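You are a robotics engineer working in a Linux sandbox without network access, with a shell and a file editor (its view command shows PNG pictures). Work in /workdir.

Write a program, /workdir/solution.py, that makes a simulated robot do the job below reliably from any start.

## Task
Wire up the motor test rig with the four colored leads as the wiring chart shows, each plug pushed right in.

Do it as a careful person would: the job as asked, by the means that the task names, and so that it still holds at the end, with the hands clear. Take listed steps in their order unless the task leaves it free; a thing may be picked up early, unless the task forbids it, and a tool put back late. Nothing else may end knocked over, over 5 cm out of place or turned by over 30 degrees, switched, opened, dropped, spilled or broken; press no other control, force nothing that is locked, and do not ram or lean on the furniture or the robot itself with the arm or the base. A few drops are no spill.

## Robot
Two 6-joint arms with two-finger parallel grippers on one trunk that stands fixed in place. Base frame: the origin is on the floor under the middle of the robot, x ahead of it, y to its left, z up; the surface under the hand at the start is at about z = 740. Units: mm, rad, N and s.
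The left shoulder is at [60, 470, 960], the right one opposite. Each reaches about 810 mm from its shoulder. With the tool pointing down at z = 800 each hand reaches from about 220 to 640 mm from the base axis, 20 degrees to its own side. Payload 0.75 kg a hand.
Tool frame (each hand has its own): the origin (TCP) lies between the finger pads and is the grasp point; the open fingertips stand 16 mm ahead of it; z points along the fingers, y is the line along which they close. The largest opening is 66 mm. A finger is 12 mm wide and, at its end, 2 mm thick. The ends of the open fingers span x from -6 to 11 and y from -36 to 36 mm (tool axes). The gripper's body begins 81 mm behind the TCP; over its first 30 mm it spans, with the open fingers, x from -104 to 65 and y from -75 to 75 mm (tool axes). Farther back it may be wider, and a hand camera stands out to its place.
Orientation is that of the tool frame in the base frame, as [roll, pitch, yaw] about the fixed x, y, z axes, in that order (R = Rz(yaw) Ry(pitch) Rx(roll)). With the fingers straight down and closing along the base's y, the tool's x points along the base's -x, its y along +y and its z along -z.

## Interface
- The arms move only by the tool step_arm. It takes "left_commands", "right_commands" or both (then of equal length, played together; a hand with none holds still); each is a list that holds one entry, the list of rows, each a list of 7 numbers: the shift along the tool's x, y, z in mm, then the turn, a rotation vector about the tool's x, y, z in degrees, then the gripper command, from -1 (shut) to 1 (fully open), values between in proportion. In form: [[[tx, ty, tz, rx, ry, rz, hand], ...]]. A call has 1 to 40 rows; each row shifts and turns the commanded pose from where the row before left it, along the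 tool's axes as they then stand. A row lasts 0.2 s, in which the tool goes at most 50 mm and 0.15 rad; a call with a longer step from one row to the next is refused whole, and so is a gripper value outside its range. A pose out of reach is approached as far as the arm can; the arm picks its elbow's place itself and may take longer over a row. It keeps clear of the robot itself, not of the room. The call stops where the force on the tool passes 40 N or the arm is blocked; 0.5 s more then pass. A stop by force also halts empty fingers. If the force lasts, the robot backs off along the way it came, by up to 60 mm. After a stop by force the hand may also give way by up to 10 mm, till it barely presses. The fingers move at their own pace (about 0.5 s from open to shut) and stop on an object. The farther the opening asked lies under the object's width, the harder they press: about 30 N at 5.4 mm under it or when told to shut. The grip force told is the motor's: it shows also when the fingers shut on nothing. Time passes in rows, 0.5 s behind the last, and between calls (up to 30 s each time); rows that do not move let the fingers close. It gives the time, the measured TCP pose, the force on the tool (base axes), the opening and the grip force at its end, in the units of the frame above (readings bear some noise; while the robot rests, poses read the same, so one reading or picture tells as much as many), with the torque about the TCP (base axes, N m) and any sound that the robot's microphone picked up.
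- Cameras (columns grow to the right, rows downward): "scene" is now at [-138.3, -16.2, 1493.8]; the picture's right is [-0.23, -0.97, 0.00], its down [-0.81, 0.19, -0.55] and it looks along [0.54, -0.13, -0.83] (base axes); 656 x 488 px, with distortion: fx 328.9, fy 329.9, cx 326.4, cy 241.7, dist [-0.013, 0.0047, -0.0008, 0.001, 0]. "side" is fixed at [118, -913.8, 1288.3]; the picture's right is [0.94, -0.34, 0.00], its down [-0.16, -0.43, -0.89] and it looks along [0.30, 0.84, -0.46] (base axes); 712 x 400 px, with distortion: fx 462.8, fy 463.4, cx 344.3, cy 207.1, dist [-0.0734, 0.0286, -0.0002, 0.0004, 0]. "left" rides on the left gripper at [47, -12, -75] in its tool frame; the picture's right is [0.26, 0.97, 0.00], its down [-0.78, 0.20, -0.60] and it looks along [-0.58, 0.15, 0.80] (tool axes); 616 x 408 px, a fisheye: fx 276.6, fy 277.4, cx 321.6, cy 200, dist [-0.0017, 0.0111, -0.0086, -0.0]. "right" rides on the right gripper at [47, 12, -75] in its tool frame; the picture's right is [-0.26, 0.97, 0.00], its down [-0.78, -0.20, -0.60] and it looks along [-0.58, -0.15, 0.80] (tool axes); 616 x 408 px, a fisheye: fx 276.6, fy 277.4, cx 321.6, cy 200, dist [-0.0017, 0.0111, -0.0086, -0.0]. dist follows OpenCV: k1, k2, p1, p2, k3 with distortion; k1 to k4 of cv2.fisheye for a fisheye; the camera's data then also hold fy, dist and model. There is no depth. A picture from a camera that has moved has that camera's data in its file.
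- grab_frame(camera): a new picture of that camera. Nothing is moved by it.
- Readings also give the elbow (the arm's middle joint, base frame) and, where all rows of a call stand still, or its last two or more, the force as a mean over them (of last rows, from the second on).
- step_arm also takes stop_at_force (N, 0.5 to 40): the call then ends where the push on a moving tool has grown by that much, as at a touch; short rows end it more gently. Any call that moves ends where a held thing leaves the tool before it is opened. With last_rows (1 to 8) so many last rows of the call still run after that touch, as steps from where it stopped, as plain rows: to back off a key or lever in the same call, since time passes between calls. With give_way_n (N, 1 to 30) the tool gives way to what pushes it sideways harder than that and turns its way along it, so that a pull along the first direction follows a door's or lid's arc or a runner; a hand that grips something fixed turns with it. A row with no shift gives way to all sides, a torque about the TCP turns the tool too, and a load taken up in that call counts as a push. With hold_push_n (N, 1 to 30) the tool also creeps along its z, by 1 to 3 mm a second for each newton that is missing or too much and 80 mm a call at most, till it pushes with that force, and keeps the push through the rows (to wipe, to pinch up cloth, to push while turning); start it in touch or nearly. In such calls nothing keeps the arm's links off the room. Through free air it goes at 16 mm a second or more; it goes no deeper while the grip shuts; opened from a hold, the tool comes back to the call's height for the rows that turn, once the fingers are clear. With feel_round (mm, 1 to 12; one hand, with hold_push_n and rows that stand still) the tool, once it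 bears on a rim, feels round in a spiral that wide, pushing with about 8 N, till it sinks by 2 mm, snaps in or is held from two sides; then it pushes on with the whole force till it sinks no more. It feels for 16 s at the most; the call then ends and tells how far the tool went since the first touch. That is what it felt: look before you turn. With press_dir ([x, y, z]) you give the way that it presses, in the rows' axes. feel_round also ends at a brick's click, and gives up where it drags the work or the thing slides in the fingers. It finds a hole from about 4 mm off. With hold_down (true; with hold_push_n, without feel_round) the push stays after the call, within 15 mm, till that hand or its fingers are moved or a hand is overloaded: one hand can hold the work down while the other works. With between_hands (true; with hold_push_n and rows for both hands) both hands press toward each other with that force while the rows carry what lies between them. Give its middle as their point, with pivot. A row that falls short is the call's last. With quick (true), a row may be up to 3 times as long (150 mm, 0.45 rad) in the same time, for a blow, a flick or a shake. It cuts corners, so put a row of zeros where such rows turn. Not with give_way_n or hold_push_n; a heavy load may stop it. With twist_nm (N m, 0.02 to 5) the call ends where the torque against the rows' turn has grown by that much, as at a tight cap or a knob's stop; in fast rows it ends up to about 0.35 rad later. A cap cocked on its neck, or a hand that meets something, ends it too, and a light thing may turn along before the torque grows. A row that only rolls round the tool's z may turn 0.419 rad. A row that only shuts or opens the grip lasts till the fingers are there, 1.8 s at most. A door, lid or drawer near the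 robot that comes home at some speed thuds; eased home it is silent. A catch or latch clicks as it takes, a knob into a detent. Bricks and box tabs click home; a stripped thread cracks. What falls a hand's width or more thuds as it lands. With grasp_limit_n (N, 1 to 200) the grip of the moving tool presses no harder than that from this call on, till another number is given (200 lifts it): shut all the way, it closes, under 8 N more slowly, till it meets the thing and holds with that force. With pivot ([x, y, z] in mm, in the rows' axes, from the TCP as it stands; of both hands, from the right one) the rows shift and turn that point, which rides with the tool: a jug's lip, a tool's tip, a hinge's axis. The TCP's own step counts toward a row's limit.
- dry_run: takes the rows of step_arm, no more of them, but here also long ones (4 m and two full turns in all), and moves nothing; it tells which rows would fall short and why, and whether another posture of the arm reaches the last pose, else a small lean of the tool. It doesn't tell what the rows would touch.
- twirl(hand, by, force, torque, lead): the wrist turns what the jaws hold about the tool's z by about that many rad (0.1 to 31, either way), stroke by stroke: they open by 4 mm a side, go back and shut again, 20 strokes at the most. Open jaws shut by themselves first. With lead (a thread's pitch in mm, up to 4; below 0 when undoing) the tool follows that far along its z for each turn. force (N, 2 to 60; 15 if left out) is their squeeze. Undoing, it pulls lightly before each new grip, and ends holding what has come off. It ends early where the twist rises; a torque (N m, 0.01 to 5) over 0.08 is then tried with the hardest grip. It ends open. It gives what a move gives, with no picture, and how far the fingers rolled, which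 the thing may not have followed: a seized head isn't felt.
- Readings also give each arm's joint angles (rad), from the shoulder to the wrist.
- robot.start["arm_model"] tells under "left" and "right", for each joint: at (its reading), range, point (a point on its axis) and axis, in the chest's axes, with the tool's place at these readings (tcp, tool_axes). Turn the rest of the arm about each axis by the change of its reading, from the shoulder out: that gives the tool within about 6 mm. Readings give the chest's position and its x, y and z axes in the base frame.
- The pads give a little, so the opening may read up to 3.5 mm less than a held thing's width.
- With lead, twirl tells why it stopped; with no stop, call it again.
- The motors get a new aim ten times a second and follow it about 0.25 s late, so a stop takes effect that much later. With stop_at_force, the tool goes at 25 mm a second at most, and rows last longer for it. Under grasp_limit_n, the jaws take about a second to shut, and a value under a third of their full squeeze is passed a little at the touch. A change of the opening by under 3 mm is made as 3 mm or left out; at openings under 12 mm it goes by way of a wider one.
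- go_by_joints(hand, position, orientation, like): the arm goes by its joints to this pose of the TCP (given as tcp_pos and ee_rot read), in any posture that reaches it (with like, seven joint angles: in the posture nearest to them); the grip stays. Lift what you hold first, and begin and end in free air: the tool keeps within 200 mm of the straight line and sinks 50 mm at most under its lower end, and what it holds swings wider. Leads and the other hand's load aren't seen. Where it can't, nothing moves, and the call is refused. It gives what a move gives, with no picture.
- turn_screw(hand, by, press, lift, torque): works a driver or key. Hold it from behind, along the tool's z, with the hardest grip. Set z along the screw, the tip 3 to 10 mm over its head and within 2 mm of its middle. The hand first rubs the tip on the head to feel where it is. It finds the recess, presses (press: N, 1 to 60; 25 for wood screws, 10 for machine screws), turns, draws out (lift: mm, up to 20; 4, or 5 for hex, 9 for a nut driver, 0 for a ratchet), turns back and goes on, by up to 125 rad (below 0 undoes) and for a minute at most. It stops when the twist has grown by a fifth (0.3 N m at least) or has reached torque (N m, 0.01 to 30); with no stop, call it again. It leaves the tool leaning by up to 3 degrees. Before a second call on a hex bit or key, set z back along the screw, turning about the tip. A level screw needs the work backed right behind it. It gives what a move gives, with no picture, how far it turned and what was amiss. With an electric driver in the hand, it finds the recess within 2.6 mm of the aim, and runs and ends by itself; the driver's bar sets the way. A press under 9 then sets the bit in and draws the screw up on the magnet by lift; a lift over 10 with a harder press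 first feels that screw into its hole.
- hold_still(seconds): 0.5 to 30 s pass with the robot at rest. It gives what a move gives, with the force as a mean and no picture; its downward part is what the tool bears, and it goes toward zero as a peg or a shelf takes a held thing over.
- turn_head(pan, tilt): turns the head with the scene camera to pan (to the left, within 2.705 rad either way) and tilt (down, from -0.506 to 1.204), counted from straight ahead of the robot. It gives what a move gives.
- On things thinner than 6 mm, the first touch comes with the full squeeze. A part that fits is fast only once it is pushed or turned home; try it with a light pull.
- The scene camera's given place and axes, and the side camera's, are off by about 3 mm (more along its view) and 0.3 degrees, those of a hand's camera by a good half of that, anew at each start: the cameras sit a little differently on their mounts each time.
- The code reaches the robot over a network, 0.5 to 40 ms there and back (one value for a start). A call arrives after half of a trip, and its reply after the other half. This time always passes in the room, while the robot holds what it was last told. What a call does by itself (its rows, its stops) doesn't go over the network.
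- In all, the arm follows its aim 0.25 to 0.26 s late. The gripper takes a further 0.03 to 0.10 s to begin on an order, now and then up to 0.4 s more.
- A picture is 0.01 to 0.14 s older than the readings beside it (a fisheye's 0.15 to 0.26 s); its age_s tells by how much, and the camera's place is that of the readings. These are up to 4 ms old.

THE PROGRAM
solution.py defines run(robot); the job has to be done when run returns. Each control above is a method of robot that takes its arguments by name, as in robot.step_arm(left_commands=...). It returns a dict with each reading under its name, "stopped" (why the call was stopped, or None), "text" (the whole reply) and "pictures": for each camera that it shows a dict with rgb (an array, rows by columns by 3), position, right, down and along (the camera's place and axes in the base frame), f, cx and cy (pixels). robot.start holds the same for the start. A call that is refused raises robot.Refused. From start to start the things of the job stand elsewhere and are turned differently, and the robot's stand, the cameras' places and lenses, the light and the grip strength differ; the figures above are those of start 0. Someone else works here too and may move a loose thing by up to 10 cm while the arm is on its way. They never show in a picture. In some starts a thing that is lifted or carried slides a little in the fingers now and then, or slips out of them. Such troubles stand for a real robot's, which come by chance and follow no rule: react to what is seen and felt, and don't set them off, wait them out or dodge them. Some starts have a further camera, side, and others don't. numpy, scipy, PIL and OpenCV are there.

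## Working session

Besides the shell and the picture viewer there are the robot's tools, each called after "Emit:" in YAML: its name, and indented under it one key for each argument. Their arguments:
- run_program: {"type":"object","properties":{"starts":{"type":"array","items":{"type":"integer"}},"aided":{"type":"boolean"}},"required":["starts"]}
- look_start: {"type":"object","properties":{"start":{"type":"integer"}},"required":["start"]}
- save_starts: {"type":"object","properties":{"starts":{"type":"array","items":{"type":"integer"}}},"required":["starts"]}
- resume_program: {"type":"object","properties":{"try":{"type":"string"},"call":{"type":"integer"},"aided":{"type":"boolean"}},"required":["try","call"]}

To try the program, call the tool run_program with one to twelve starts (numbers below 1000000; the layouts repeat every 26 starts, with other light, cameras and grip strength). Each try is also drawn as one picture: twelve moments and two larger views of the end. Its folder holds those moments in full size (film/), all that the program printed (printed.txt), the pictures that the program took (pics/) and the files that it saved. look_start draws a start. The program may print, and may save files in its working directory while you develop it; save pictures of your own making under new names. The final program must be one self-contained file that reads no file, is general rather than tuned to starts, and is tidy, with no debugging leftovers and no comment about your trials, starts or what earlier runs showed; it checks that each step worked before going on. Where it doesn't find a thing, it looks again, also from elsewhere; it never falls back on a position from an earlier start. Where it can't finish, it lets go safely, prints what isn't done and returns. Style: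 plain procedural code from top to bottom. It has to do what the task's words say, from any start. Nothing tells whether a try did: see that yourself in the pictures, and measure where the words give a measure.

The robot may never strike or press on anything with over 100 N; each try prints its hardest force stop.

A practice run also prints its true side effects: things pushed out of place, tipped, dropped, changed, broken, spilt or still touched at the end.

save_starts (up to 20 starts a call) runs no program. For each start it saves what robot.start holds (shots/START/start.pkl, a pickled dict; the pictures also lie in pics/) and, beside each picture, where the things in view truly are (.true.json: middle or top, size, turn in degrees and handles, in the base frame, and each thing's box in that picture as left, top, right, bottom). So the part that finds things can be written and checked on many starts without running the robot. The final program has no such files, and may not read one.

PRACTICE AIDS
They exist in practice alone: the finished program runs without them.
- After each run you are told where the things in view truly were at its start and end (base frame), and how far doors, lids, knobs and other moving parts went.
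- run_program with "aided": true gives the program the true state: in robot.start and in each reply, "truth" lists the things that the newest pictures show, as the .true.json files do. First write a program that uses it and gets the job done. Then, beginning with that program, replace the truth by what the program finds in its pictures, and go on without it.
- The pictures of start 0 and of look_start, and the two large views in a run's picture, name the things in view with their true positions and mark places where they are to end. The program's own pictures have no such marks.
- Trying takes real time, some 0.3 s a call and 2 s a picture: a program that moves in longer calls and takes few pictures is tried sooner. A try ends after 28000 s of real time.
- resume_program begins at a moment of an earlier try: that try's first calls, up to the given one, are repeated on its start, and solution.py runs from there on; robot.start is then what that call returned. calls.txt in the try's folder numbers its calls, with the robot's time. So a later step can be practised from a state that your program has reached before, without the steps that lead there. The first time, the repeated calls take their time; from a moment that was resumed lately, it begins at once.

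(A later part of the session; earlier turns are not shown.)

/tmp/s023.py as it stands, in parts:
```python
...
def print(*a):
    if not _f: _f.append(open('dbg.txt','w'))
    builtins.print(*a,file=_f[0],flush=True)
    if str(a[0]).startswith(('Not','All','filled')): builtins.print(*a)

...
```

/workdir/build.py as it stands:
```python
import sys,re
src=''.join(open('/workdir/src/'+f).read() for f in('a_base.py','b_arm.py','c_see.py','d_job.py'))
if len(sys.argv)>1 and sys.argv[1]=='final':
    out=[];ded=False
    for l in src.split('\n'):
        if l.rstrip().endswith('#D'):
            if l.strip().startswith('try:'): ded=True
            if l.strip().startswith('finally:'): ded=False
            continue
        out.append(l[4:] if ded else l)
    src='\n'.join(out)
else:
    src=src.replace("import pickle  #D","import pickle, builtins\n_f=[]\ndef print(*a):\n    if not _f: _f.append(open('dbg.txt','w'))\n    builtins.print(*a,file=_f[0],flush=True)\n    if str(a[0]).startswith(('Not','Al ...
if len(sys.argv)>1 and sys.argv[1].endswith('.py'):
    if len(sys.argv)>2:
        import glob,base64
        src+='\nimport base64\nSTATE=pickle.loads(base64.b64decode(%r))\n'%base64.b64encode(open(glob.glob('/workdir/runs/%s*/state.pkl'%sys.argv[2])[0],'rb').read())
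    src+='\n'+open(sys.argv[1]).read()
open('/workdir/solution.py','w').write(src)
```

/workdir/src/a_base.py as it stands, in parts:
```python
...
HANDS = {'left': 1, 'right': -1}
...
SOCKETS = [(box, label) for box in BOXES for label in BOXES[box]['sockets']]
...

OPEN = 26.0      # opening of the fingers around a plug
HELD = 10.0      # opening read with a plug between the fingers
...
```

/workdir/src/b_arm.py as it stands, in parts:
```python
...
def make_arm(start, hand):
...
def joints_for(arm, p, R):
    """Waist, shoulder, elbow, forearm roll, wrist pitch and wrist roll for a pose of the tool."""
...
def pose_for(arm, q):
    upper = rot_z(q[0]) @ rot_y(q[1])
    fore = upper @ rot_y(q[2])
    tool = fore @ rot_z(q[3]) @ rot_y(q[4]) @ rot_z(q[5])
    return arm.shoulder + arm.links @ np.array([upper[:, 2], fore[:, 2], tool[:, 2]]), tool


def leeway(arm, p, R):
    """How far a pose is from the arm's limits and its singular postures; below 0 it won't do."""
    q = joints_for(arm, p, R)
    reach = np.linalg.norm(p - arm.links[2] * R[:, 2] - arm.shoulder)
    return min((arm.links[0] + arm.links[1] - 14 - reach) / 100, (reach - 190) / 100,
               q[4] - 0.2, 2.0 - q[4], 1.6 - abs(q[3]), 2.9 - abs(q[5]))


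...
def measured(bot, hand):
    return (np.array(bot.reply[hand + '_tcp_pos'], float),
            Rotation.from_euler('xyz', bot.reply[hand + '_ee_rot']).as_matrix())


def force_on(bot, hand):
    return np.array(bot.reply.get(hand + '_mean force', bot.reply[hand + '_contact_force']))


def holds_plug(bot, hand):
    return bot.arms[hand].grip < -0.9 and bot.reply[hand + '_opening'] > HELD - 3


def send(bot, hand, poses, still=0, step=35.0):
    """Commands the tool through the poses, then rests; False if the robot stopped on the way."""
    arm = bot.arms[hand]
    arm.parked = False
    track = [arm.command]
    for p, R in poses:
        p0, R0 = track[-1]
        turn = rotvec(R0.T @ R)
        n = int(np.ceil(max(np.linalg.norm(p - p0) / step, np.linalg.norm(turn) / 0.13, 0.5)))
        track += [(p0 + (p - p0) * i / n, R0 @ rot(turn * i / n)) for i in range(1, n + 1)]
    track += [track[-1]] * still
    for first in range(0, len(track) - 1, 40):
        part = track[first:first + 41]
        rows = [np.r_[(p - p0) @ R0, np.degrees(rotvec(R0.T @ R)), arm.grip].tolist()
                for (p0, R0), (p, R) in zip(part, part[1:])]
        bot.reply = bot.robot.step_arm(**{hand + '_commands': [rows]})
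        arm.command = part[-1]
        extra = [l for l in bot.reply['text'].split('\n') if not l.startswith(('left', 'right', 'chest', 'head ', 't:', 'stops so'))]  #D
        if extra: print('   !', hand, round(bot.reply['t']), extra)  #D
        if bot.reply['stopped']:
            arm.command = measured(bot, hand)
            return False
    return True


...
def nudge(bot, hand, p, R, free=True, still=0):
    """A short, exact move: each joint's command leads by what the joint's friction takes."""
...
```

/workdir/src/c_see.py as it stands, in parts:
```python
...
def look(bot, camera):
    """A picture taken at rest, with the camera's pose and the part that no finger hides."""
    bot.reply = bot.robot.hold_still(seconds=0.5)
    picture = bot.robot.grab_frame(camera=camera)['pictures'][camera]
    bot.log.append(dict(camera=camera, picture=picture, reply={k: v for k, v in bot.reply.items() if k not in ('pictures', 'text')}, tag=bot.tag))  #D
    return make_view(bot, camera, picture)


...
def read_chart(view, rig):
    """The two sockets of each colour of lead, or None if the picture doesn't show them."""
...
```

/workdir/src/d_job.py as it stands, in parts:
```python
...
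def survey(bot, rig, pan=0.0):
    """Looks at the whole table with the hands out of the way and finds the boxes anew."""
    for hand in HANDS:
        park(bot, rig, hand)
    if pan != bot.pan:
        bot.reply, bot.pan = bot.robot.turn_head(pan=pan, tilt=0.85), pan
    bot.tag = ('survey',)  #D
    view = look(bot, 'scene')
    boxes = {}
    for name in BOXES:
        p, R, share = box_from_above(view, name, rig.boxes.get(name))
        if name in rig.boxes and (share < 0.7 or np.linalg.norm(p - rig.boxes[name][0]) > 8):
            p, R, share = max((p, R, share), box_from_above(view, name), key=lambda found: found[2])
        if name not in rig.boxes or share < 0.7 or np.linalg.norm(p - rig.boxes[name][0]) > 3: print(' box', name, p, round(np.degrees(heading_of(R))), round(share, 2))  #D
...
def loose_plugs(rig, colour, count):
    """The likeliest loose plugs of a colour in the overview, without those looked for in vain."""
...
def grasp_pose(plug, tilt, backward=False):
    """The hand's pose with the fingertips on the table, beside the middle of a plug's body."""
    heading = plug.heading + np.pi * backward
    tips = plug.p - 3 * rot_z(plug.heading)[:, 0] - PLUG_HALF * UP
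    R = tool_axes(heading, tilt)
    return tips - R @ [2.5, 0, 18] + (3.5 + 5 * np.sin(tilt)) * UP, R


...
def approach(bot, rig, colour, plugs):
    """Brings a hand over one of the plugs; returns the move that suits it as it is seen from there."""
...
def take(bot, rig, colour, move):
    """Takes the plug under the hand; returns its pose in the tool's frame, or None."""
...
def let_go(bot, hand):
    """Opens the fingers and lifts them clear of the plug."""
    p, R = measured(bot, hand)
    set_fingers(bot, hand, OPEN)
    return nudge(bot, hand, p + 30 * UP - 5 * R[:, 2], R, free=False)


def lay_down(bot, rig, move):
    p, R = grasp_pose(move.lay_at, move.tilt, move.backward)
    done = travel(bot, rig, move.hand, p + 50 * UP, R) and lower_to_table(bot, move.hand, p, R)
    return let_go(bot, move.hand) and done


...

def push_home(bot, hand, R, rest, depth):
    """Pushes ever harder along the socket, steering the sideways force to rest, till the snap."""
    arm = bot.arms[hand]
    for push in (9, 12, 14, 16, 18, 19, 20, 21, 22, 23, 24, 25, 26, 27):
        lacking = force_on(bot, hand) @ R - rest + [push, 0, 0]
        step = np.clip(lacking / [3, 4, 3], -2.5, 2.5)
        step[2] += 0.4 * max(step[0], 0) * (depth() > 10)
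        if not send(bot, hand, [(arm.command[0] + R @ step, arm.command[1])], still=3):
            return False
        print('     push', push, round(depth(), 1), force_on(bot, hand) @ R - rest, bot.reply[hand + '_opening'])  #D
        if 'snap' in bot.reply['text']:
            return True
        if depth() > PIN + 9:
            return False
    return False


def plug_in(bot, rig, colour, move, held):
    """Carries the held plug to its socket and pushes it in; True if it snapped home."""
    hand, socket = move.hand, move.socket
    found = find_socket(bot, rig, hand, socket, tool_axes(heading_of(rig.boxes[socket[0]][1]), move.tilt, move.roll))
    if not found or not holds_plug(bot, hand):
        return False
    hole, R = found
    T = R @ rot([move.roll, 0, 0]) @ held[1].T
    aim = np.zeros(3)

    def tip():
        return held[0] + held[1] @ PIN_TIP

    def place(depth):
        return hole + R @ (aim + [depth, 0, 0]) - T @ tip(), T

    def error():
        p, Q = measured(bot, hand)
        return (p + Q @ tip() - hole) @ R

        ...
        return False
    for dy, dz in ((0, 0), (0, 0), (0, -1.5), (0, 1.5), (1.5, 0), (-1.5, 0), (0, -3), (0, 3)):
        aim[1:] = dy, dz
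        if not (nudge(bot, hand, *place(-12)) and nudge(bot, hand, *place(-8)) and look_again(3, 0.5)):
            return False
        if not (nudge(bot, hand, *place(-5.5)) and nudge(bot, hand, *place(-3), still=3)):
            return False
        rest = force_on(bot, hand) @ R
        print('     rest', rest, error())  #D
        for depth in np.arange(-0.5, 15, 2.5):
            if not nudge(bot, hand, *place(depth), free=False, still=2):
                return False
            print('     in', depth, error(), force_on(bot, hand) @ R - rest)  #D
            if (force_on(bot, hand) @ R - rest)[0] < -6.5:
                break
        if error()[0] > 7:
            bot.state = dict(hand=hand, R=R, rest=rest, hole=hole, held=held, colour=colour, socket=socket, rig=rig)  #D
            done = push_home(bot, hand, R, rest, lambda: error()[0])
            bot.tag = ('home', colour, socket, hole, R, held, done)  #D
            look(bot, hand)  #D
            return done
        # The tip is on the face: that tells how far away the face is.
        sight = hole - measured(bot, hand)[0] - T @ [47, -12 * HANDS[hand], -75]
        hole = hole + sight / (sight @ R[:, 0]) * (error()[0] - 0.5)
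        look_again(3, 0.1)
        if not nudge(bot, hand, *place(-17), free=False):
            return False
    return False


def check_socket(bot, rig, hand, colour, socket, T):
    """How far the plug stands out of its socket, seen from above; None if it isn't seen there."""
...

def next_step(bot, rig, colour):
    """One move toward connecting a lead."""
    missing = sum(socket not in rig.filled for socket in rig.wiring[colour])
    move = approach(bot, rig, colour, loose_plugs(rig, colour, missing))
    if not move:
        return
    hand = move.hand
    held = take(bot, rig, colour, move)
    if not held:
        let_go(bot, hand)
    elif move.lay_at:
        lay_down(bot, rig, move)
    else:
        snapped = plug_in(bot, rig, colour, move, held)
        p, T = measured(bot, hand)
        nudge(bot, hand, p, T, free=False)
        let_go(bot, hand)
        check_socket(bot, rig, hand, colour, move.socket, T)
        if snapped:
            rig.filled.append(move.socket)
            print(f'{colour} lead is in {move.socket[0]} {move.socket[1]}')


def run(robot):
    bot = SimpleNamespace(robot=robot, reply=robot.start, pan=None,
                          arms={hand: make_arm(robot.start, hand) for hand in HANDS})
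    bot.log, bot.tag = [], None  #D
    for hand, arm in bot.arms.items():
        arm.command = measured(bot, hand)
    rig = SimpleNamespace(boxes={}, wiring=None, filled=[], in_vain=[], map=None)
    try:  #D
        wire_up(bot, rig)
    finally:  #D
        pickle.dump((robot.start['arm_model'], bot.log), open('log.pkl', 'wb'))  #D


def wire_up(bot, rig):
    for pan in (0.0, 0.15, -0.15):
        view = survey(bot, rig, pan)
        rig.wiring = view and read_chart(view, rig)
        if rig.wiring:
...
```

```bash
cd /workdir && cp -r src src_028 && python - <<'EOF'
import re
a=open('src/b_arm.py').read()
a=a.replace('''def leeway(arm, p, R):''','''def pressing(arm, p, R, force):
    """The command with which the tool, held at this pose, presses with about this force."""
    q = joints_for(arm, p, R)
    torque = np.array([pose_for(arm, q + d)[0] - pose_for(arm, q)[0] for d in 1e-5 * np.eye(6)]) @ force * 100
    friction = np.where(torque > 0, arm.lead[1], arm.lead[0]) * [1, 0, 1, 1, 1, 0]
    return pose_for(arm, q + friction + torque / JOINT_STIFFNESS)


def leeway(arm, p, R):''')
a=a.replace('''        bot.reply = bot.robot.step_arm(**{hand + '_commands': [rows]})
''','''        note(bot, bot.robot.step_arm(**{hand + '_commands': [rows]}))
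''')
a=a.replace('''def send(bot, hand, poses''','''def note(bot, reply):
    bot.reply = reply
    bot.snaps += 'snap' in reply['text']


def send(bot, hand, poses''')
a=a.replace("print('   !', hand, round(bot.reply['t']), extra)","print('   !', hand, round(bot.reply['t']), [e[:200] for e in extra])")
open('src/b_arm.py','w').write(a)
a=open('src/a_base.py').read()
a=a.replace('''OPEN = 26.0 ''','''JOINT_STIFFNESS = np.array([148, 230, 350, 65, 200, 10.0])   # N m per rad
OPEN = 26.0 ''')
open('src/a_base.py','w').write(a)
a=open('src/c_see.py').read()
a=a.replace("    bot.reply = bot.robot.hold_still(seconds=0.5)\n","    note(bot, bot.robot.hold_still(seconds=0.5))\n")
open('src/c_see.py','w').write(a)
a=open('src/d_job.py').read()
i=a.index('def push_home'); j=a.index('def plug_in(')
a=a[:i]+'''def push_home(bot, hand, R):
    """Pushes along the socket till the plug snaps in, circling so that the pin doesn't bind."""
    first, snaps = measured(bot, hand)[0], bot.snaps
    for push, radius in ((7, 6), (7, 6), (8, 5), (8, 7), (9, 6), (10, 8), (11, 6), (12, 8), (14, 6), (16, 8)):
        p, T = pressing(bot.arms[hand], *measured(bot, hand), push * R[:, 0])
        circle = [(p + R @ [0, radius * np.cos(a), radius * np.sin(a) - 1], T) for a in np.arange(16) * np.pi / 4]
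        done = send(bot, hand, circle + [(p, T)], still=2)
        print('     push', push, (measured(bot, hand)[0] - first) @ R, force_on(bot, hand) @ R, truth(bot))  #D
        if bot.snaps > snaps or not done or (measured(bot, hand)[0] - first) @ R[:, 0] > 18:
            break


'''+a[j:]
a=a.replace('''    aim = np.zeros(3)

    def tip''','''    aim, snaps = np.zeros(3), bot.snaps

    def tip''')
a=a.replace('''        print('     rest', rest, error())  #D
''','''        trace = []  #D
''')
a=a.replace('''            print('     in', depth, error(), force_on(bot, hand) @ R - rest)  #D
''','''            trace.append('%.1f:%.0f' % (error()[0], (force_on(bot, hand) @ R - rest)[0]))  #D
''')
a=a.replace('''        if error()[0] > 7:
''','''        print('     in', dy, dz, ' '.join(trace), error(), force_on(bot, hand) @ R - rest, truth(bot))  #D
        if error()[0] > 7:
''')
a=a.replace('''            done = push_home(bot, hand, R, rest, lambda: error()[0])
            bot.tag = ('home', colour, socket, hole, R, held, done)  #D
            look(bot, hand)  #D
            return done
''','''            if bot.snaps == snaps:
                push_home(bot, hand, R)
            if bot.snaps == snaps:
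                for depth in (error()[0], 8, -2, -12, -25):
                    nudge(bot, hand, *place(depth), free=False)
            return bot.snaps > snaps
''')
i=a.index('def next_step')
a=a[:i]+'''def next_step(bot, rig, colour):
    """One move toward connecting a lead."""
    missing = sum(socket not in rig.filled for socket in rig.wiring[colour])
    move = approach(bot, rig, colour, loose_plugs(rig, colour, missing))
    if not move:
        print('RESULT no approach')  #D
        return
    hand = move.hand
    held = take(bot, rig, colour, move)
    if not held:
        print('RESULT not taken')  #D
        let_go(bot, hand)
    elif move.lay_at:
        print('RESULT relay')  #D
        lay_down(bot, rig, move, move.lay_at)
    elif plug_in(bot, rig, colour, move, held):
        p, T = measured(bot, hand)
        nudge(bot, hand, p, T, free=False)
        let_go(bot, hand)
        check_socket(bot, rig, hand, colour, move.socket, T)
        rig.filled.append(move.socket)
        print('RESULT in')  #D
        print(f'{colour} lead is in {move.socket[0]} {move.socket[1]}')
    elif holds_plug(bot, hand):
        print('RESULT not in')  #D
        lay_down(bot, rig, move, move.plug)
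    else:
        print('RESULT lost')  #D
        let_go(bot, hand)


def truth(bot):  #D
    return ' '.join('%s%s/%d/%d' % (t['name'][:3], np.array(t['centre'], int), t['yaw'], t['tilt']) for t in bot.reply.get('truth', []) if 'plug' in t['name'] and np.linalg.norm(t['centre'] - np.array(bot.reply[bot.hand + '_tcp_pos'])) < 35)  #D
  #D
  #D
def run(robot):
    bot = SimpleNamespace(robot=robot, reply=robot.start, pan=None, snaps=0,
                          arms={hand: make_arm(robot.start, hand) for hand in HANDS})
    bot.log, bot.tag = [], None  #D
    for hand, arm in bot.arms.items():
        arm.command = measured(bot, hand)
    rig = SimpleNamespace(boxes={}, wiring=None, filled=[], in_vain=[], map=None)
    try:  #D
        wire_up(bot, rig)
    finally:  #D
        pickle.dump((robot.start['arm_model'], bot.log), open('log.pkl', 'wb'))  #D


def wire_up(bot, rig):
    for pan in (0.0, 0.15, -0.15):
        view = survey(bot, rig, pan)
        rig.wiring = view and read_chart(view, rig)
        if rig.wiring:
            break
    else:
        print('Not done: the rig or its chart was not found.')
        return
    # Leads between near sockets go first, so that the longer runs lie around them.
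    for colour in sorted(rig.wiring, key=lambda c: np.ptp([SOCKETS.index(s) for s in rig.wiring[c]])):
        for _ in range(5):
            if all(socket in rig.filled for socket in rig.wiring[colour]):
                break
            print('==', colour, round(bot.reply['t']))  #D
            next_step(bot, rig, colour)
            survey(bot, rig)
    print('filled', len(rig.filled))  #D
'''
a=a.replace('''def lay_down(bot, rig, move):
    p, R = grasp_pose(move.lay_at, move.tilt, move.backward)''','''def lay_down(bot, rig, move, place):
    p, R = grasp_pose(place, move.tilt, move.backward)''')
a=a.replace('''    hand, socket = move.hand, move.socket
    found''','''    hand, socket = move.hand, move.socket
    bot.hand = hand  #D
    found''')
a=a.replace("        bot.reply, bot.pan = bot.robot.turn_head(pan=pan, tilt=0.85), pan","        note(bot, bot.robot.turn_head(pan=pan, tilt=0.85))\n        bot.pan = pan")
open('src/d_job.py','w').write(a)
EOF
python build.py && python -c "import solution"
```

```text
(no output)
```

Emit:
run_program:
  starts: [0,1]
  aided: true

```text
start 0: the program ran to its end; ended at 1001 s after 854 calls; force stops 0; side effects: none; picture: runs/029_start0/film.png
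truly, at the start (base frame, mm): red lead middle [295.0, -43.0, 744.0]; red plug middle [400.0, 11.0, 745.0], turned -85.0 degrees; red plug middle [407.0, -79.0, 745.0], turned -85.0 degrees; black lead middle [343.0, -412.0, 743.0]; black plug middle [441.0, -349.0, 745.0], turned -80.0 degrees; black plug middle [458.0, -437.0, 745.0], turned -80.0 degrees; yellow lead middle [312.0, 26.0, 743.0]; yellow plug middle [426.0, 53.0, 745.0], turned -99.0 degrees; yellow plug middle [412.0, -36.0, 745.0], turned -99.0 degrees; blue lead middle [359.0, -179.0, 743.0]; blue plug middle [459.0, -117.0, 745.0], turned -81.0 degrees; blue plug middle [473.0, -206.0, 745.0], turned -81.0 degrees; bench supply middle [590.0, 99.0, 796.0], turned -89.0 degrees; speed controller middle [584.0, -95.0, 789.0], turned -90.0 degrees; motor stand middle [630.0, -294.0, 806.0], turned -84.0 degrees; distance sensor middle [468.0, 375.0, 763.0], turned -90.0 degrees
truly, at the end (base frame, mm): red lead middle [443.0, -25.0, 773.0]; red plug middle [522.0, 73.0, 780.0], turned -87.0 degrees; red plug middle [512.0, -20.0, 780.0], turned -91.0 degrees; black lead middle [438.0, 45.0, 772.0]; black plug middle [511.0, -64.0, 780.0], turned -91.0 degrees; black plug middle [520.0, 117.0, 780.0], turned -87.0 degrees; yellow lead middle [469.0, -199.0, 785.0]; yellow plug middle [556.0, -324.0, 780.0], turned -84.0 degrees; yellow plug middle [510.0, -120.0, 780.0], turned -91.0 degrees; blue lead middle [428.0, -235.0, 760.0]; blue plug middle [509.0, -164.0, 780.0], turned -91.0 degrees; blue plug middle [550.0, -280.0, 780.0], turned -84.0 degrees; rover controller middle [339.0, 403.0, 749.0], turned -98.0 degrees; gear motor middle [338.0, 498.0, 751.0], turned -175.0 degrees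; distance sensor middle [468.0, 375.0, 763.0], turned -90.0 degrees; lithium cell middle [474.0, 432.0, 755.0], turned -90.0 degrees
filled 8

start 1: the program ran to its end; ended at 989 s after 722 calls; force stops 1, the hardest at 41 N; side effects: none; picture: runs/029_start1/film.png
truly, at the start (base frame, mm): red lead middle [283.0, -22.0, 743.0]; red plug middle [373.0, 52.0, 745.0], turned -73.0 degrees; red plug middle [399.0, -34.0, 745.0], turned -73.0 degrees; black lead middle [298.0, -318.0, 743.0]; black plug middle [406.0, -272.0, 745.0], turned -89.0 degrees; black plug middle [406.0, -362.0, 745.0], turned -89.0 degrees; yellow lead middle [287.0, 221.0, 743.0]; yellow plug middle [404.0, 234.0, 745.0], turned -106.0 degrees; yellow plug middle [379.0, 148.0, 745.0], turned -106.0 degrees; blue lead middle [262.0, -165.0, 743.0]; blue plug middle [379.0, -151.0, 745.0], turned -106.0 degrees; blue plug middle [354.0, -238.0, 745.0], turned -106.0 degrees; bench supply middle [519.0, 104.0, 796.0], turned -91.0 degrees; speed controller middle [534.0, -88.0, 789.0], turned -93.0 degrees; motor stand middle [555.0, -300.0, 806.0], turned -93.0 degrees; distance sensor middle [418.0, 375.0, 763.0], turned -90.0 degrees
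truly, at the end (base frame, mm): red lead middle [382.0, -9.0, 774.0]; red plug middle [448.0, 84.0, 780.0], turned -91.0 degrees; red plug middle [497.0, -12.0, 780.0], turned -84.0 degrees; black lead middle [298.0, -318.0, 743.0]; black plug middle [406.0, -272.0, 745.0], turned -89.0 degrees; black plug middle [406.0, -362.0, 745.0], turned -89.0 degrees; yellow lead middle [397.0, -213.0, 764.0]; yellow plug middle [507.0, -112.0, 780.0], turned -84.0 degrees; yellow plug middle [477.0, -317.0, 780.0], turned -93.0 degrees; blue lead middle [339.0, -250.0, 753.0]; blue plug middle [384.0, -145.0, 745.0], turned -55.0 degrees; blue plug middle [478.0, -273.0, 780.0], turned -93.0 degrees; rover controller middle [289.0, 403.0, 749.0], turned -98.0 degrees; gear motor middle [288.0, 498.0, 751.0], turned -175.0 degrees; distance sensor middle [418.0, 375.0, 763.0], turned -90.0 degrees; lithium cell middle [424.0, 432.0, 755.0], turned -90.0 degrees
filled 5
```

```bash
cd /workdir; for d in runs/029*; do echo $d; grep -E "^(==|RESULT)" $d/dbg.txt | tr '\n' ' ' | sed 's/RESULT//g'; echo; done
```

```text
runs/029_start0
== red 6  not in == red 148  in == red 233  in == blue 304  in == blue 393  in == yellow 466  in == yellow 559  in == black 634  not in == black 774  in == black 840  relay == black 888  relay == black 930  in 
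runs/029_start1
== red 6  in == red 96  in == blue 164  not in == blue 257  not in == blue 348  not in == blue 432  in == blue 496  not in == yellow 589  relay == yellow 635  in == yellow 701  in == black 770  not taken == black 821  not taken == black 861  not taken == black 898  not taken == black 948  not taken 
```

```bash
cd /workdir && ls -l --time-style=full-iso runs/029_start0 runs/029_start1 | awk '{print $7,$9}'; for s in 0 1; do ls -l --time-style=full-iso runs/029_start$s/pics | sed -n '2p;$p' | awk '{print $7,$9}'; ls runs/029_start$s/pics | wc -l; done; awk '{print $4}' runs/029_start0/calls.txt | sort | uniq -c; nproc
```

```text
 
 
00:00:00.000000000 calls.txt
19:21:40.973132193 dbg.txt
19:22:25.417130197 film
00:00:00.000000000 film.png
19:21:41.093132188 log.pkl
19:21:40.862714088 pics
19:21:40.973132193 printed.txt
18:47:29.691211139 solution.py
 
 
 
00:00:00.000000000 calls.txt
19:15:36.617148556 dbg.txt
19:16:16.233146777 film
00:00:00.000000000 film.png
19:15:36.813148547 log.pkl
19:15:36.533148560 pics
19:15:36.617148556 printed.txt
18:47:29.809690454 solution.py
00:00:00.000000000 000_left.json
00:00:00.000000000 908_scene.png
286
00:00:00.000000000 000_left.json
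00:00:00.000000000 773_scene.png
252
    139 grab_frame
    139 hold_still
    575 step_arm
      1 turn_head
2
```

```bash
cd /workdir && cut -c1-170 runs/029_start0/dbg.txt | grep -E "^(==|RESULT|     push|     in|   check|   !| plan)" | sed 's/  */ /g'
```

```text
== red 6
 plan right [406. -78. 745.5] 0 tilt 0.45 False ('controller', 'IN+') 0 0.6
 in 0 0 -0.1:-1 3.2:-0 4.3:-3 4.7:5 4.5:-8 [ 4.5 1. -2.4] [-7.6 -4.3 1.8] red[490 -22 780]/-90/88
 in 0 0 -1.2:-7 [-1.2 -2.1 -1.3] [-7.1 -8.4 0.4] red[488 -25 778]/-89/89
 in 0 -1.5 -0.3:1 1.3:-0 3.1:-3 3.2:-8 [ 3.2 0.8 -1.5] [-7.7 -5.3 3.6] red[490 -22 779]/-90/89
 in 0 1.5 -0.1:5 1.0:-1 2.5:-1 3.8:-5 5.4:-9 [5.4 1. 1.4] [-8.8 -5.6 4.3] red[496 -23 779]/-90/92
 in 1.5 0 -5.8:-2 -5.5:-8 [-5.5 5.2 -2.5] [-8. -5.3 2.2] red[490 -20 772]/-90/94
 in -1.5 0 -1.1:-1 1.0:-2 3.3:-2 3.7:-6 4.8:-10 [4.8 0.5 0.8] [-10.1 -5.4 3.7] red[494 -23 778]/-90/95
 in 0 -3 -4.2:-5 -3.5:-9 [-3.5 1.1 -5.2] [-9.2 -4.6 3.5] red[490 -23 768]/-91/99
 in 0 3 0.0:-0 2.6:1 2.9:-1 2.9:-6 3.2:-9 [3.2 0.7 1.5] [-8.5 -2.3 4.1] red[494 -22 776]/-90/99
RESULT not in
== red 148
 plan left [434. 36. 745.5] 10 tilt 0.62 False ('supply', '+') 0 2.3
 in 0 0 -5.3:-4 -5.2:-7 [-5.2 -1.8 -3. ] [-7.3 2.8 1.6] red[502 73 776]/-87/95
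 in 0 0 -0.6:0 2.0:-0 3.8:-1 6.0:-1 7.5:-4 8.0:-9 [ 8. 1.4 -1.8] [-8.6 5. 3.7] red[506 75 777]/-88/96
 push 7 [ 2.9 -0.5 -0.7] [-7.2 0.3 3.1] red[508 75 777]/-87/97
 push 7 [ 5.3 -1.4 0.2] [-10.9 2.5 5.7] red[510 74 778]/-86/95
 push 8 [ 9.2 -1.8 2. ] [-11.4 1.3 5.7] red[514 73 779]/-87/93
 push 8 [12.2 -2.5 2.8] [-7.1 0.4 3.7] red[517 72 779]/-87/92
 ! left 223 ['heard: snap']
 push 9 [17.1 -2.2 3.4] [-7.6 -0. 3.2] red[521 72 780]/-87/91
 check ('supply', '+') [ 2.6 -7.2 2.4] 0.91 gap 0.3 1.0
RESULT in
== red 233
 plan right [412. -82. 745.5] -50 tilt 0.45 False ('controller', 'IN+') 0 0.7
 in 0 0 -0.2:2 2.8:-0 3.9:-0 6.9:-0 8.9:-2 9.2:-4 10.0:-9 [10. 0.2 -1.3] [-9.1 -5. 3.7] red[494 -22 783]/-90/84
 push 7 [ 7.2 -1.2 -3. ] [-0.4 4.5 -0.7] red[501 -23 780]/-89/89
 push 7 [ 9.8 -0.4 -3.8] [-6.2 2.6 5. ] red[504 -22 780]/-91/91
 push 8 [12.8 0.3 -4. ] [-7.1 1.2 2.5] red[507 -21 780]/-91/91
 ! right 294 ['heard: snap']
 push 8 [16.4 1.6 -4.4] [-8.2 0.3 2.7] red[510 -20 779]/-91/92
 check ('controller', 'IN+') [-0.7 -2.2 -6.7] 0.94 gap 0.5 1.0
RESULT in
== blue 304
 plan right [ 458. -116. 745.5] 10 tilt 0.45 False ('controller', 'OUT B') 0 0.6
 in 0 0 -1.1:-1 1.0:-1 3.6:-0 6.0:-1 7.2:-2 8.7:-5 11.8:-5 [11.8 -0.2 -1.1] [-5.3 -2.2 1.2] blu[ 498 -163 781]/-92/88
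 push 7 [ 3.7 -0.1 -0.5] [-7.5 -2.2 0.7] blu[ 502 -163 781]/-92/89
 push 7 [ 5. -0.1 -2. ] [-12.4 -4.5 2.2] blu[ 503 -163 780]/-92/91
 push 8 [ 5.5 -0.1 -2.3] [-15.5 -4.3 4.9] blu[ 503 -163 779]/-92/91
 push 8 [ 5.7 0.1 -2.3] [-18.6 -6.9 5.9] blu[ 503 -163 779]/-92/91
 push 9 [ 5.9 0.1 -2.3] [-17.5 -5.4 4.3] blu[ 504 -163 779]/-92/91
 push 10 [ 6.8 0. -2.3] [-18.1 -5.8 6.1] blu[ 504 -163 779]/-92/91
 push 11 [ 8. 0. -2.1] [-17.5 -5.4 2.7] blu[ 506 -163 779]/-92/92
 ! right 382 ['heard: snap']
 push 12 [11.2 -0.7 -2.1] [-13.6 -3. 2.7] blu[ 509 -164 779]/-92/91
 check ('controller', 'OUT B') [-1.8 -5.9 -6. ] 0.91 gap 0.4 1.0
RESULT in
== blue 393
 plan right [ 470. -204. 745.5] 10 tilt 0.35 False ('motor', 'M1') 0 1.1
 in 0 0 -1.0:-0 1.4:-0 4.3:0 6.0:-2 7.0:-5 9.4:-7 [ 9.4 0.5 -0.5] [-6.6 -0.5 3.2] blu[ 541 -280 781]/-85/87
 push 7 [ 2.8 -0.6 0. ] [-11. -0.7 1.4] blu[ 544 -281 781]/-85/87
 push 7 [ 3.6 -0.5 -0.8] [-12.9 -1.1 2.3] blu[ 544 -280 781]/-85/88
 push 8 [ 3.9 -0.4 -0.8] [-16.7 -1.2 4. ] blu[ 544 -280 781]/-85/88
 push 8 [ 5.3 -0.7 -1. ] [-14.8 -1.7 3. ] blu[ 546 -280 780]/-85/89
 ! right 457 ['heard: snap']
 push 9 [ 9.1 -1.3 -1.3] [-7.2 0.1 -1.5] blu[ 550 -280 780]/-85/89
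 check ('motor', 'M1') [ 0.7 -1.5 -5.4] 0.94 gap 0.3 1.0
RESULT in
== yellow 466
 plan right [412. -34. 745.5] -10 tilt 0.45 False ('controller', 'OUT A') 0 0.6
 in 0 0 -1.4:-0 1.7:-0 3.7:-0 5.9:-1 6.8:-4 8.5:-7 [ 8.5 -0.2 -1.2] [-6.6 -3.3 2.8] yel[ 497 -120 781]/-91/87
 push 7 [ 5.8 -0.3 -0.6] [-5.3 -1. 0.7] yel[ 503 -120 781]/-90/88
 push 7 [ 8. -0.5 -2.4] [-9.8 -3.2 2. ] yel[ 505 -120 780]/-91/91
 push 8 [ 8.8 -0.4 -2.7] [-13.8 -5.1 0.5] yel[ 505 -120 779]/-91/91
 push 8 [ 9.2 -0.3 -3. ] [-16. -5.9 6.5] yel[ 506 -120 779]/-91/92
 push 9 [ 9.7 -0.3 -2.9] [-16.8 -4.9 6.2] yel[ 506 -120 779]/-91/92
 push 10 [10.1 -0.2 -3.1] [-18. -6.1 7.5] yel[ 507 -120 779]/-91/92
 push 11 [10.5 -0.2 -3.3] [-20.2 -7.1 4.7] yel[ 507 -120 779]/-91/92
 push 12 [11.7 -0.2 -3.2] [-19.9 -5.9 7.4] yel[ 508 -120 779]/-91/92
 ! right 548 ['heard: snap']
 push 14 [13.5 -0.2 -3.2] [-19.3 -5. 3. ] yel[ 510 -120 779]/-91/92
 check ('controller', 'OUT A') [-2.8 -6.1 -6.5] 0.88 gap 0.5 1.0
RESULT in
== yellow 559
 plan right [432. 56. 745.5] 40 tilt 0.35 False ('motor', 'M2') 0 1.3
 in 0 0 -0.0:0 2.2:1 4.2:0 5.6:-2 7.7:-5 10.8:-3 12.3:-3 [12.3 0.4 -0.6] [-2.9 -1.3 2.5] yel[ 548 -325 781]/-84/87
 push 7 [ 2. -0.3 -0.4] [-12.2 -0.5 2.9] yel[ 550 -325 781]/-84/88
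 push 7 [ 3.4 -0.5 -0.7] [-13.5 -0.9 3.9] yel[ 551 -325 781]/-84/88
 push 8 [ 3.9 -0.6 -0.8] [-17.5 -0.9 4.5] yel[ 552 -325 781]/-83/88
 ! right 624 ['heard: snap']
 push 8 [ 7.6 -1. -0.7] [-10.4 -0.1 2.1] yel[ 556 -324 780]/-83/89
 check ('motor', 'M2') [ 1.3 -1.1 -1.8] 0.78 gap -0.3 0.98
RESULT in
== black 634
 plan right [ 438. -346. 745.5] 10 tilt 0.25 False ('controller', 'IN-') 0 5.4
 in 0 0 -1.5:-1 -1.1:-6 -0.9:-10 [-0.9 1.6 -1. ] [-9.8 -3.4 2.8] bla[493 -61 788]/-91/92
 in 0 0 0.8:-2 0.6:-2 1.0:-4 1.0:-6 1.7:-15 [ 1.7 3.3 -3.7] [-15.4 -6.2 4.9] bla[493 -60 786]/-92/94
 in 0 -1.5 -0.7:-0 1.0:-1 1.3:-7 [ 1.3 0.4 -2.1] [-7. -2.8 3. ] bla[493 -62 781]/-91/99
 in 0 1.5 -0.2:2 -0.8:-2 -0.1:-7 [-0.1 1.3 -0.2] [-7.2 -5.3 2.3] bla[493 -61 785]/-92/99
 in 1.5 0 -0.3:0 0.6:-2 0.8:-6 2.1:-8 [ 2.1 4.1 -3.2] [-7.9 -1.2 2.8] bla[494 -59 781]/-93/103
 in -1.5 0 -0.6:0 0.0:-2 1.1:-11 [ 1.1 0.5 -3. ] [-11.1 -6.1 3.9] bla[495 -62 777]/-92/107
 in 0 -3 0.1:-2 0.3:-3 0.5:-8 [ 0.5 2. -5.4] [-8.1 -4.6 1.7] bla[494 -60 774]/-91/108
 in 0 3 -1.2:-1 0.3:-4 0.2:-5 0.3:-10 [0.3 0.5 1.3] [-9.8 -3.5 2.3] bla[495 -62 782]/-91/108
RESULT not in
== black 774
 plan right [ 434. -338. 745.5] 0 tilt 0.35 False ('controller', 'IN-') 0 3.1
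 in 0 0 -0.2:-0 3.0:-1 3.9:1 6.1:-1 6.8:-5 7.9:-7 [ 7.9 0.4 -0.9] [-7.2 -3.9 2.9] bla[499 -63 780]/-91/89
 push 7 [ 6.3 -0.6 -0.4] [-8.3 -2.5 -2.9] bla[505 -64 780]/-90/90
 push 7 [ 8.1 -0.5 -1. ] [-13.6 -3.6 2.4] bla[507 -64 780]/-91/91
 ! right 830 ['heard: snap']
 push 8 [11.8 -1.1 -1.5] [-10.6 -1.6 0.4] bla[511 -64 779]/-91/92
 check ('controller', 'IN-') [-3.9 -4.1 -6.4] 0.83 gap -2.1 0.42
RESULT in
== black 840
 plan right [ 424. -298. 745.5] -60 tilt 0.25 False ('supply', '-') namespace(p=array([390. , 20. , 745.5]), heading=np.float64(0.5235987755982988)) 5.4
RESULT relay
== black 888
 plan right [404. 32. 745.5] 60 tilt 0.25 False ('supply', '-') namespace(p=array([350. , 80. , 745.5]), heading=np.float64(1.0471975511965976)) 3.9
RESULT relay
== black 930
 plan left [350. 76. 745.5] 90 tilt 0.25 False ('supply', '-') 0 5.4
 in 0 0 -1.2:-0 2.0:-0 4.0:-1 4.3:-5 6.3:-5 9.8:-4 11.5:-6 [11.5 0.1 -1. ] [-5.9 3.1 2.4] bla[513 116 781]/-87/87
 push 7 [ 2.4 0.4 -2.6] [-6.6 -0.9 0.4] bla[515 116 779]/-87/91
 push 7 [ 3.5 0.3 -2.7] [-10.2 1.9 2.2] bla[516 116 779]/-87/91
 ! left 991 ['heard: snap']
 push 8 [ 7.7 0.8 -2.5] [-6.4 -1.8 2.9] bla[520 117 780]/-87/91
 check ('supply', '-') [-1.1 -0.3 0.8] 0.67 gap -0.6 0.62
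RESULT in
```

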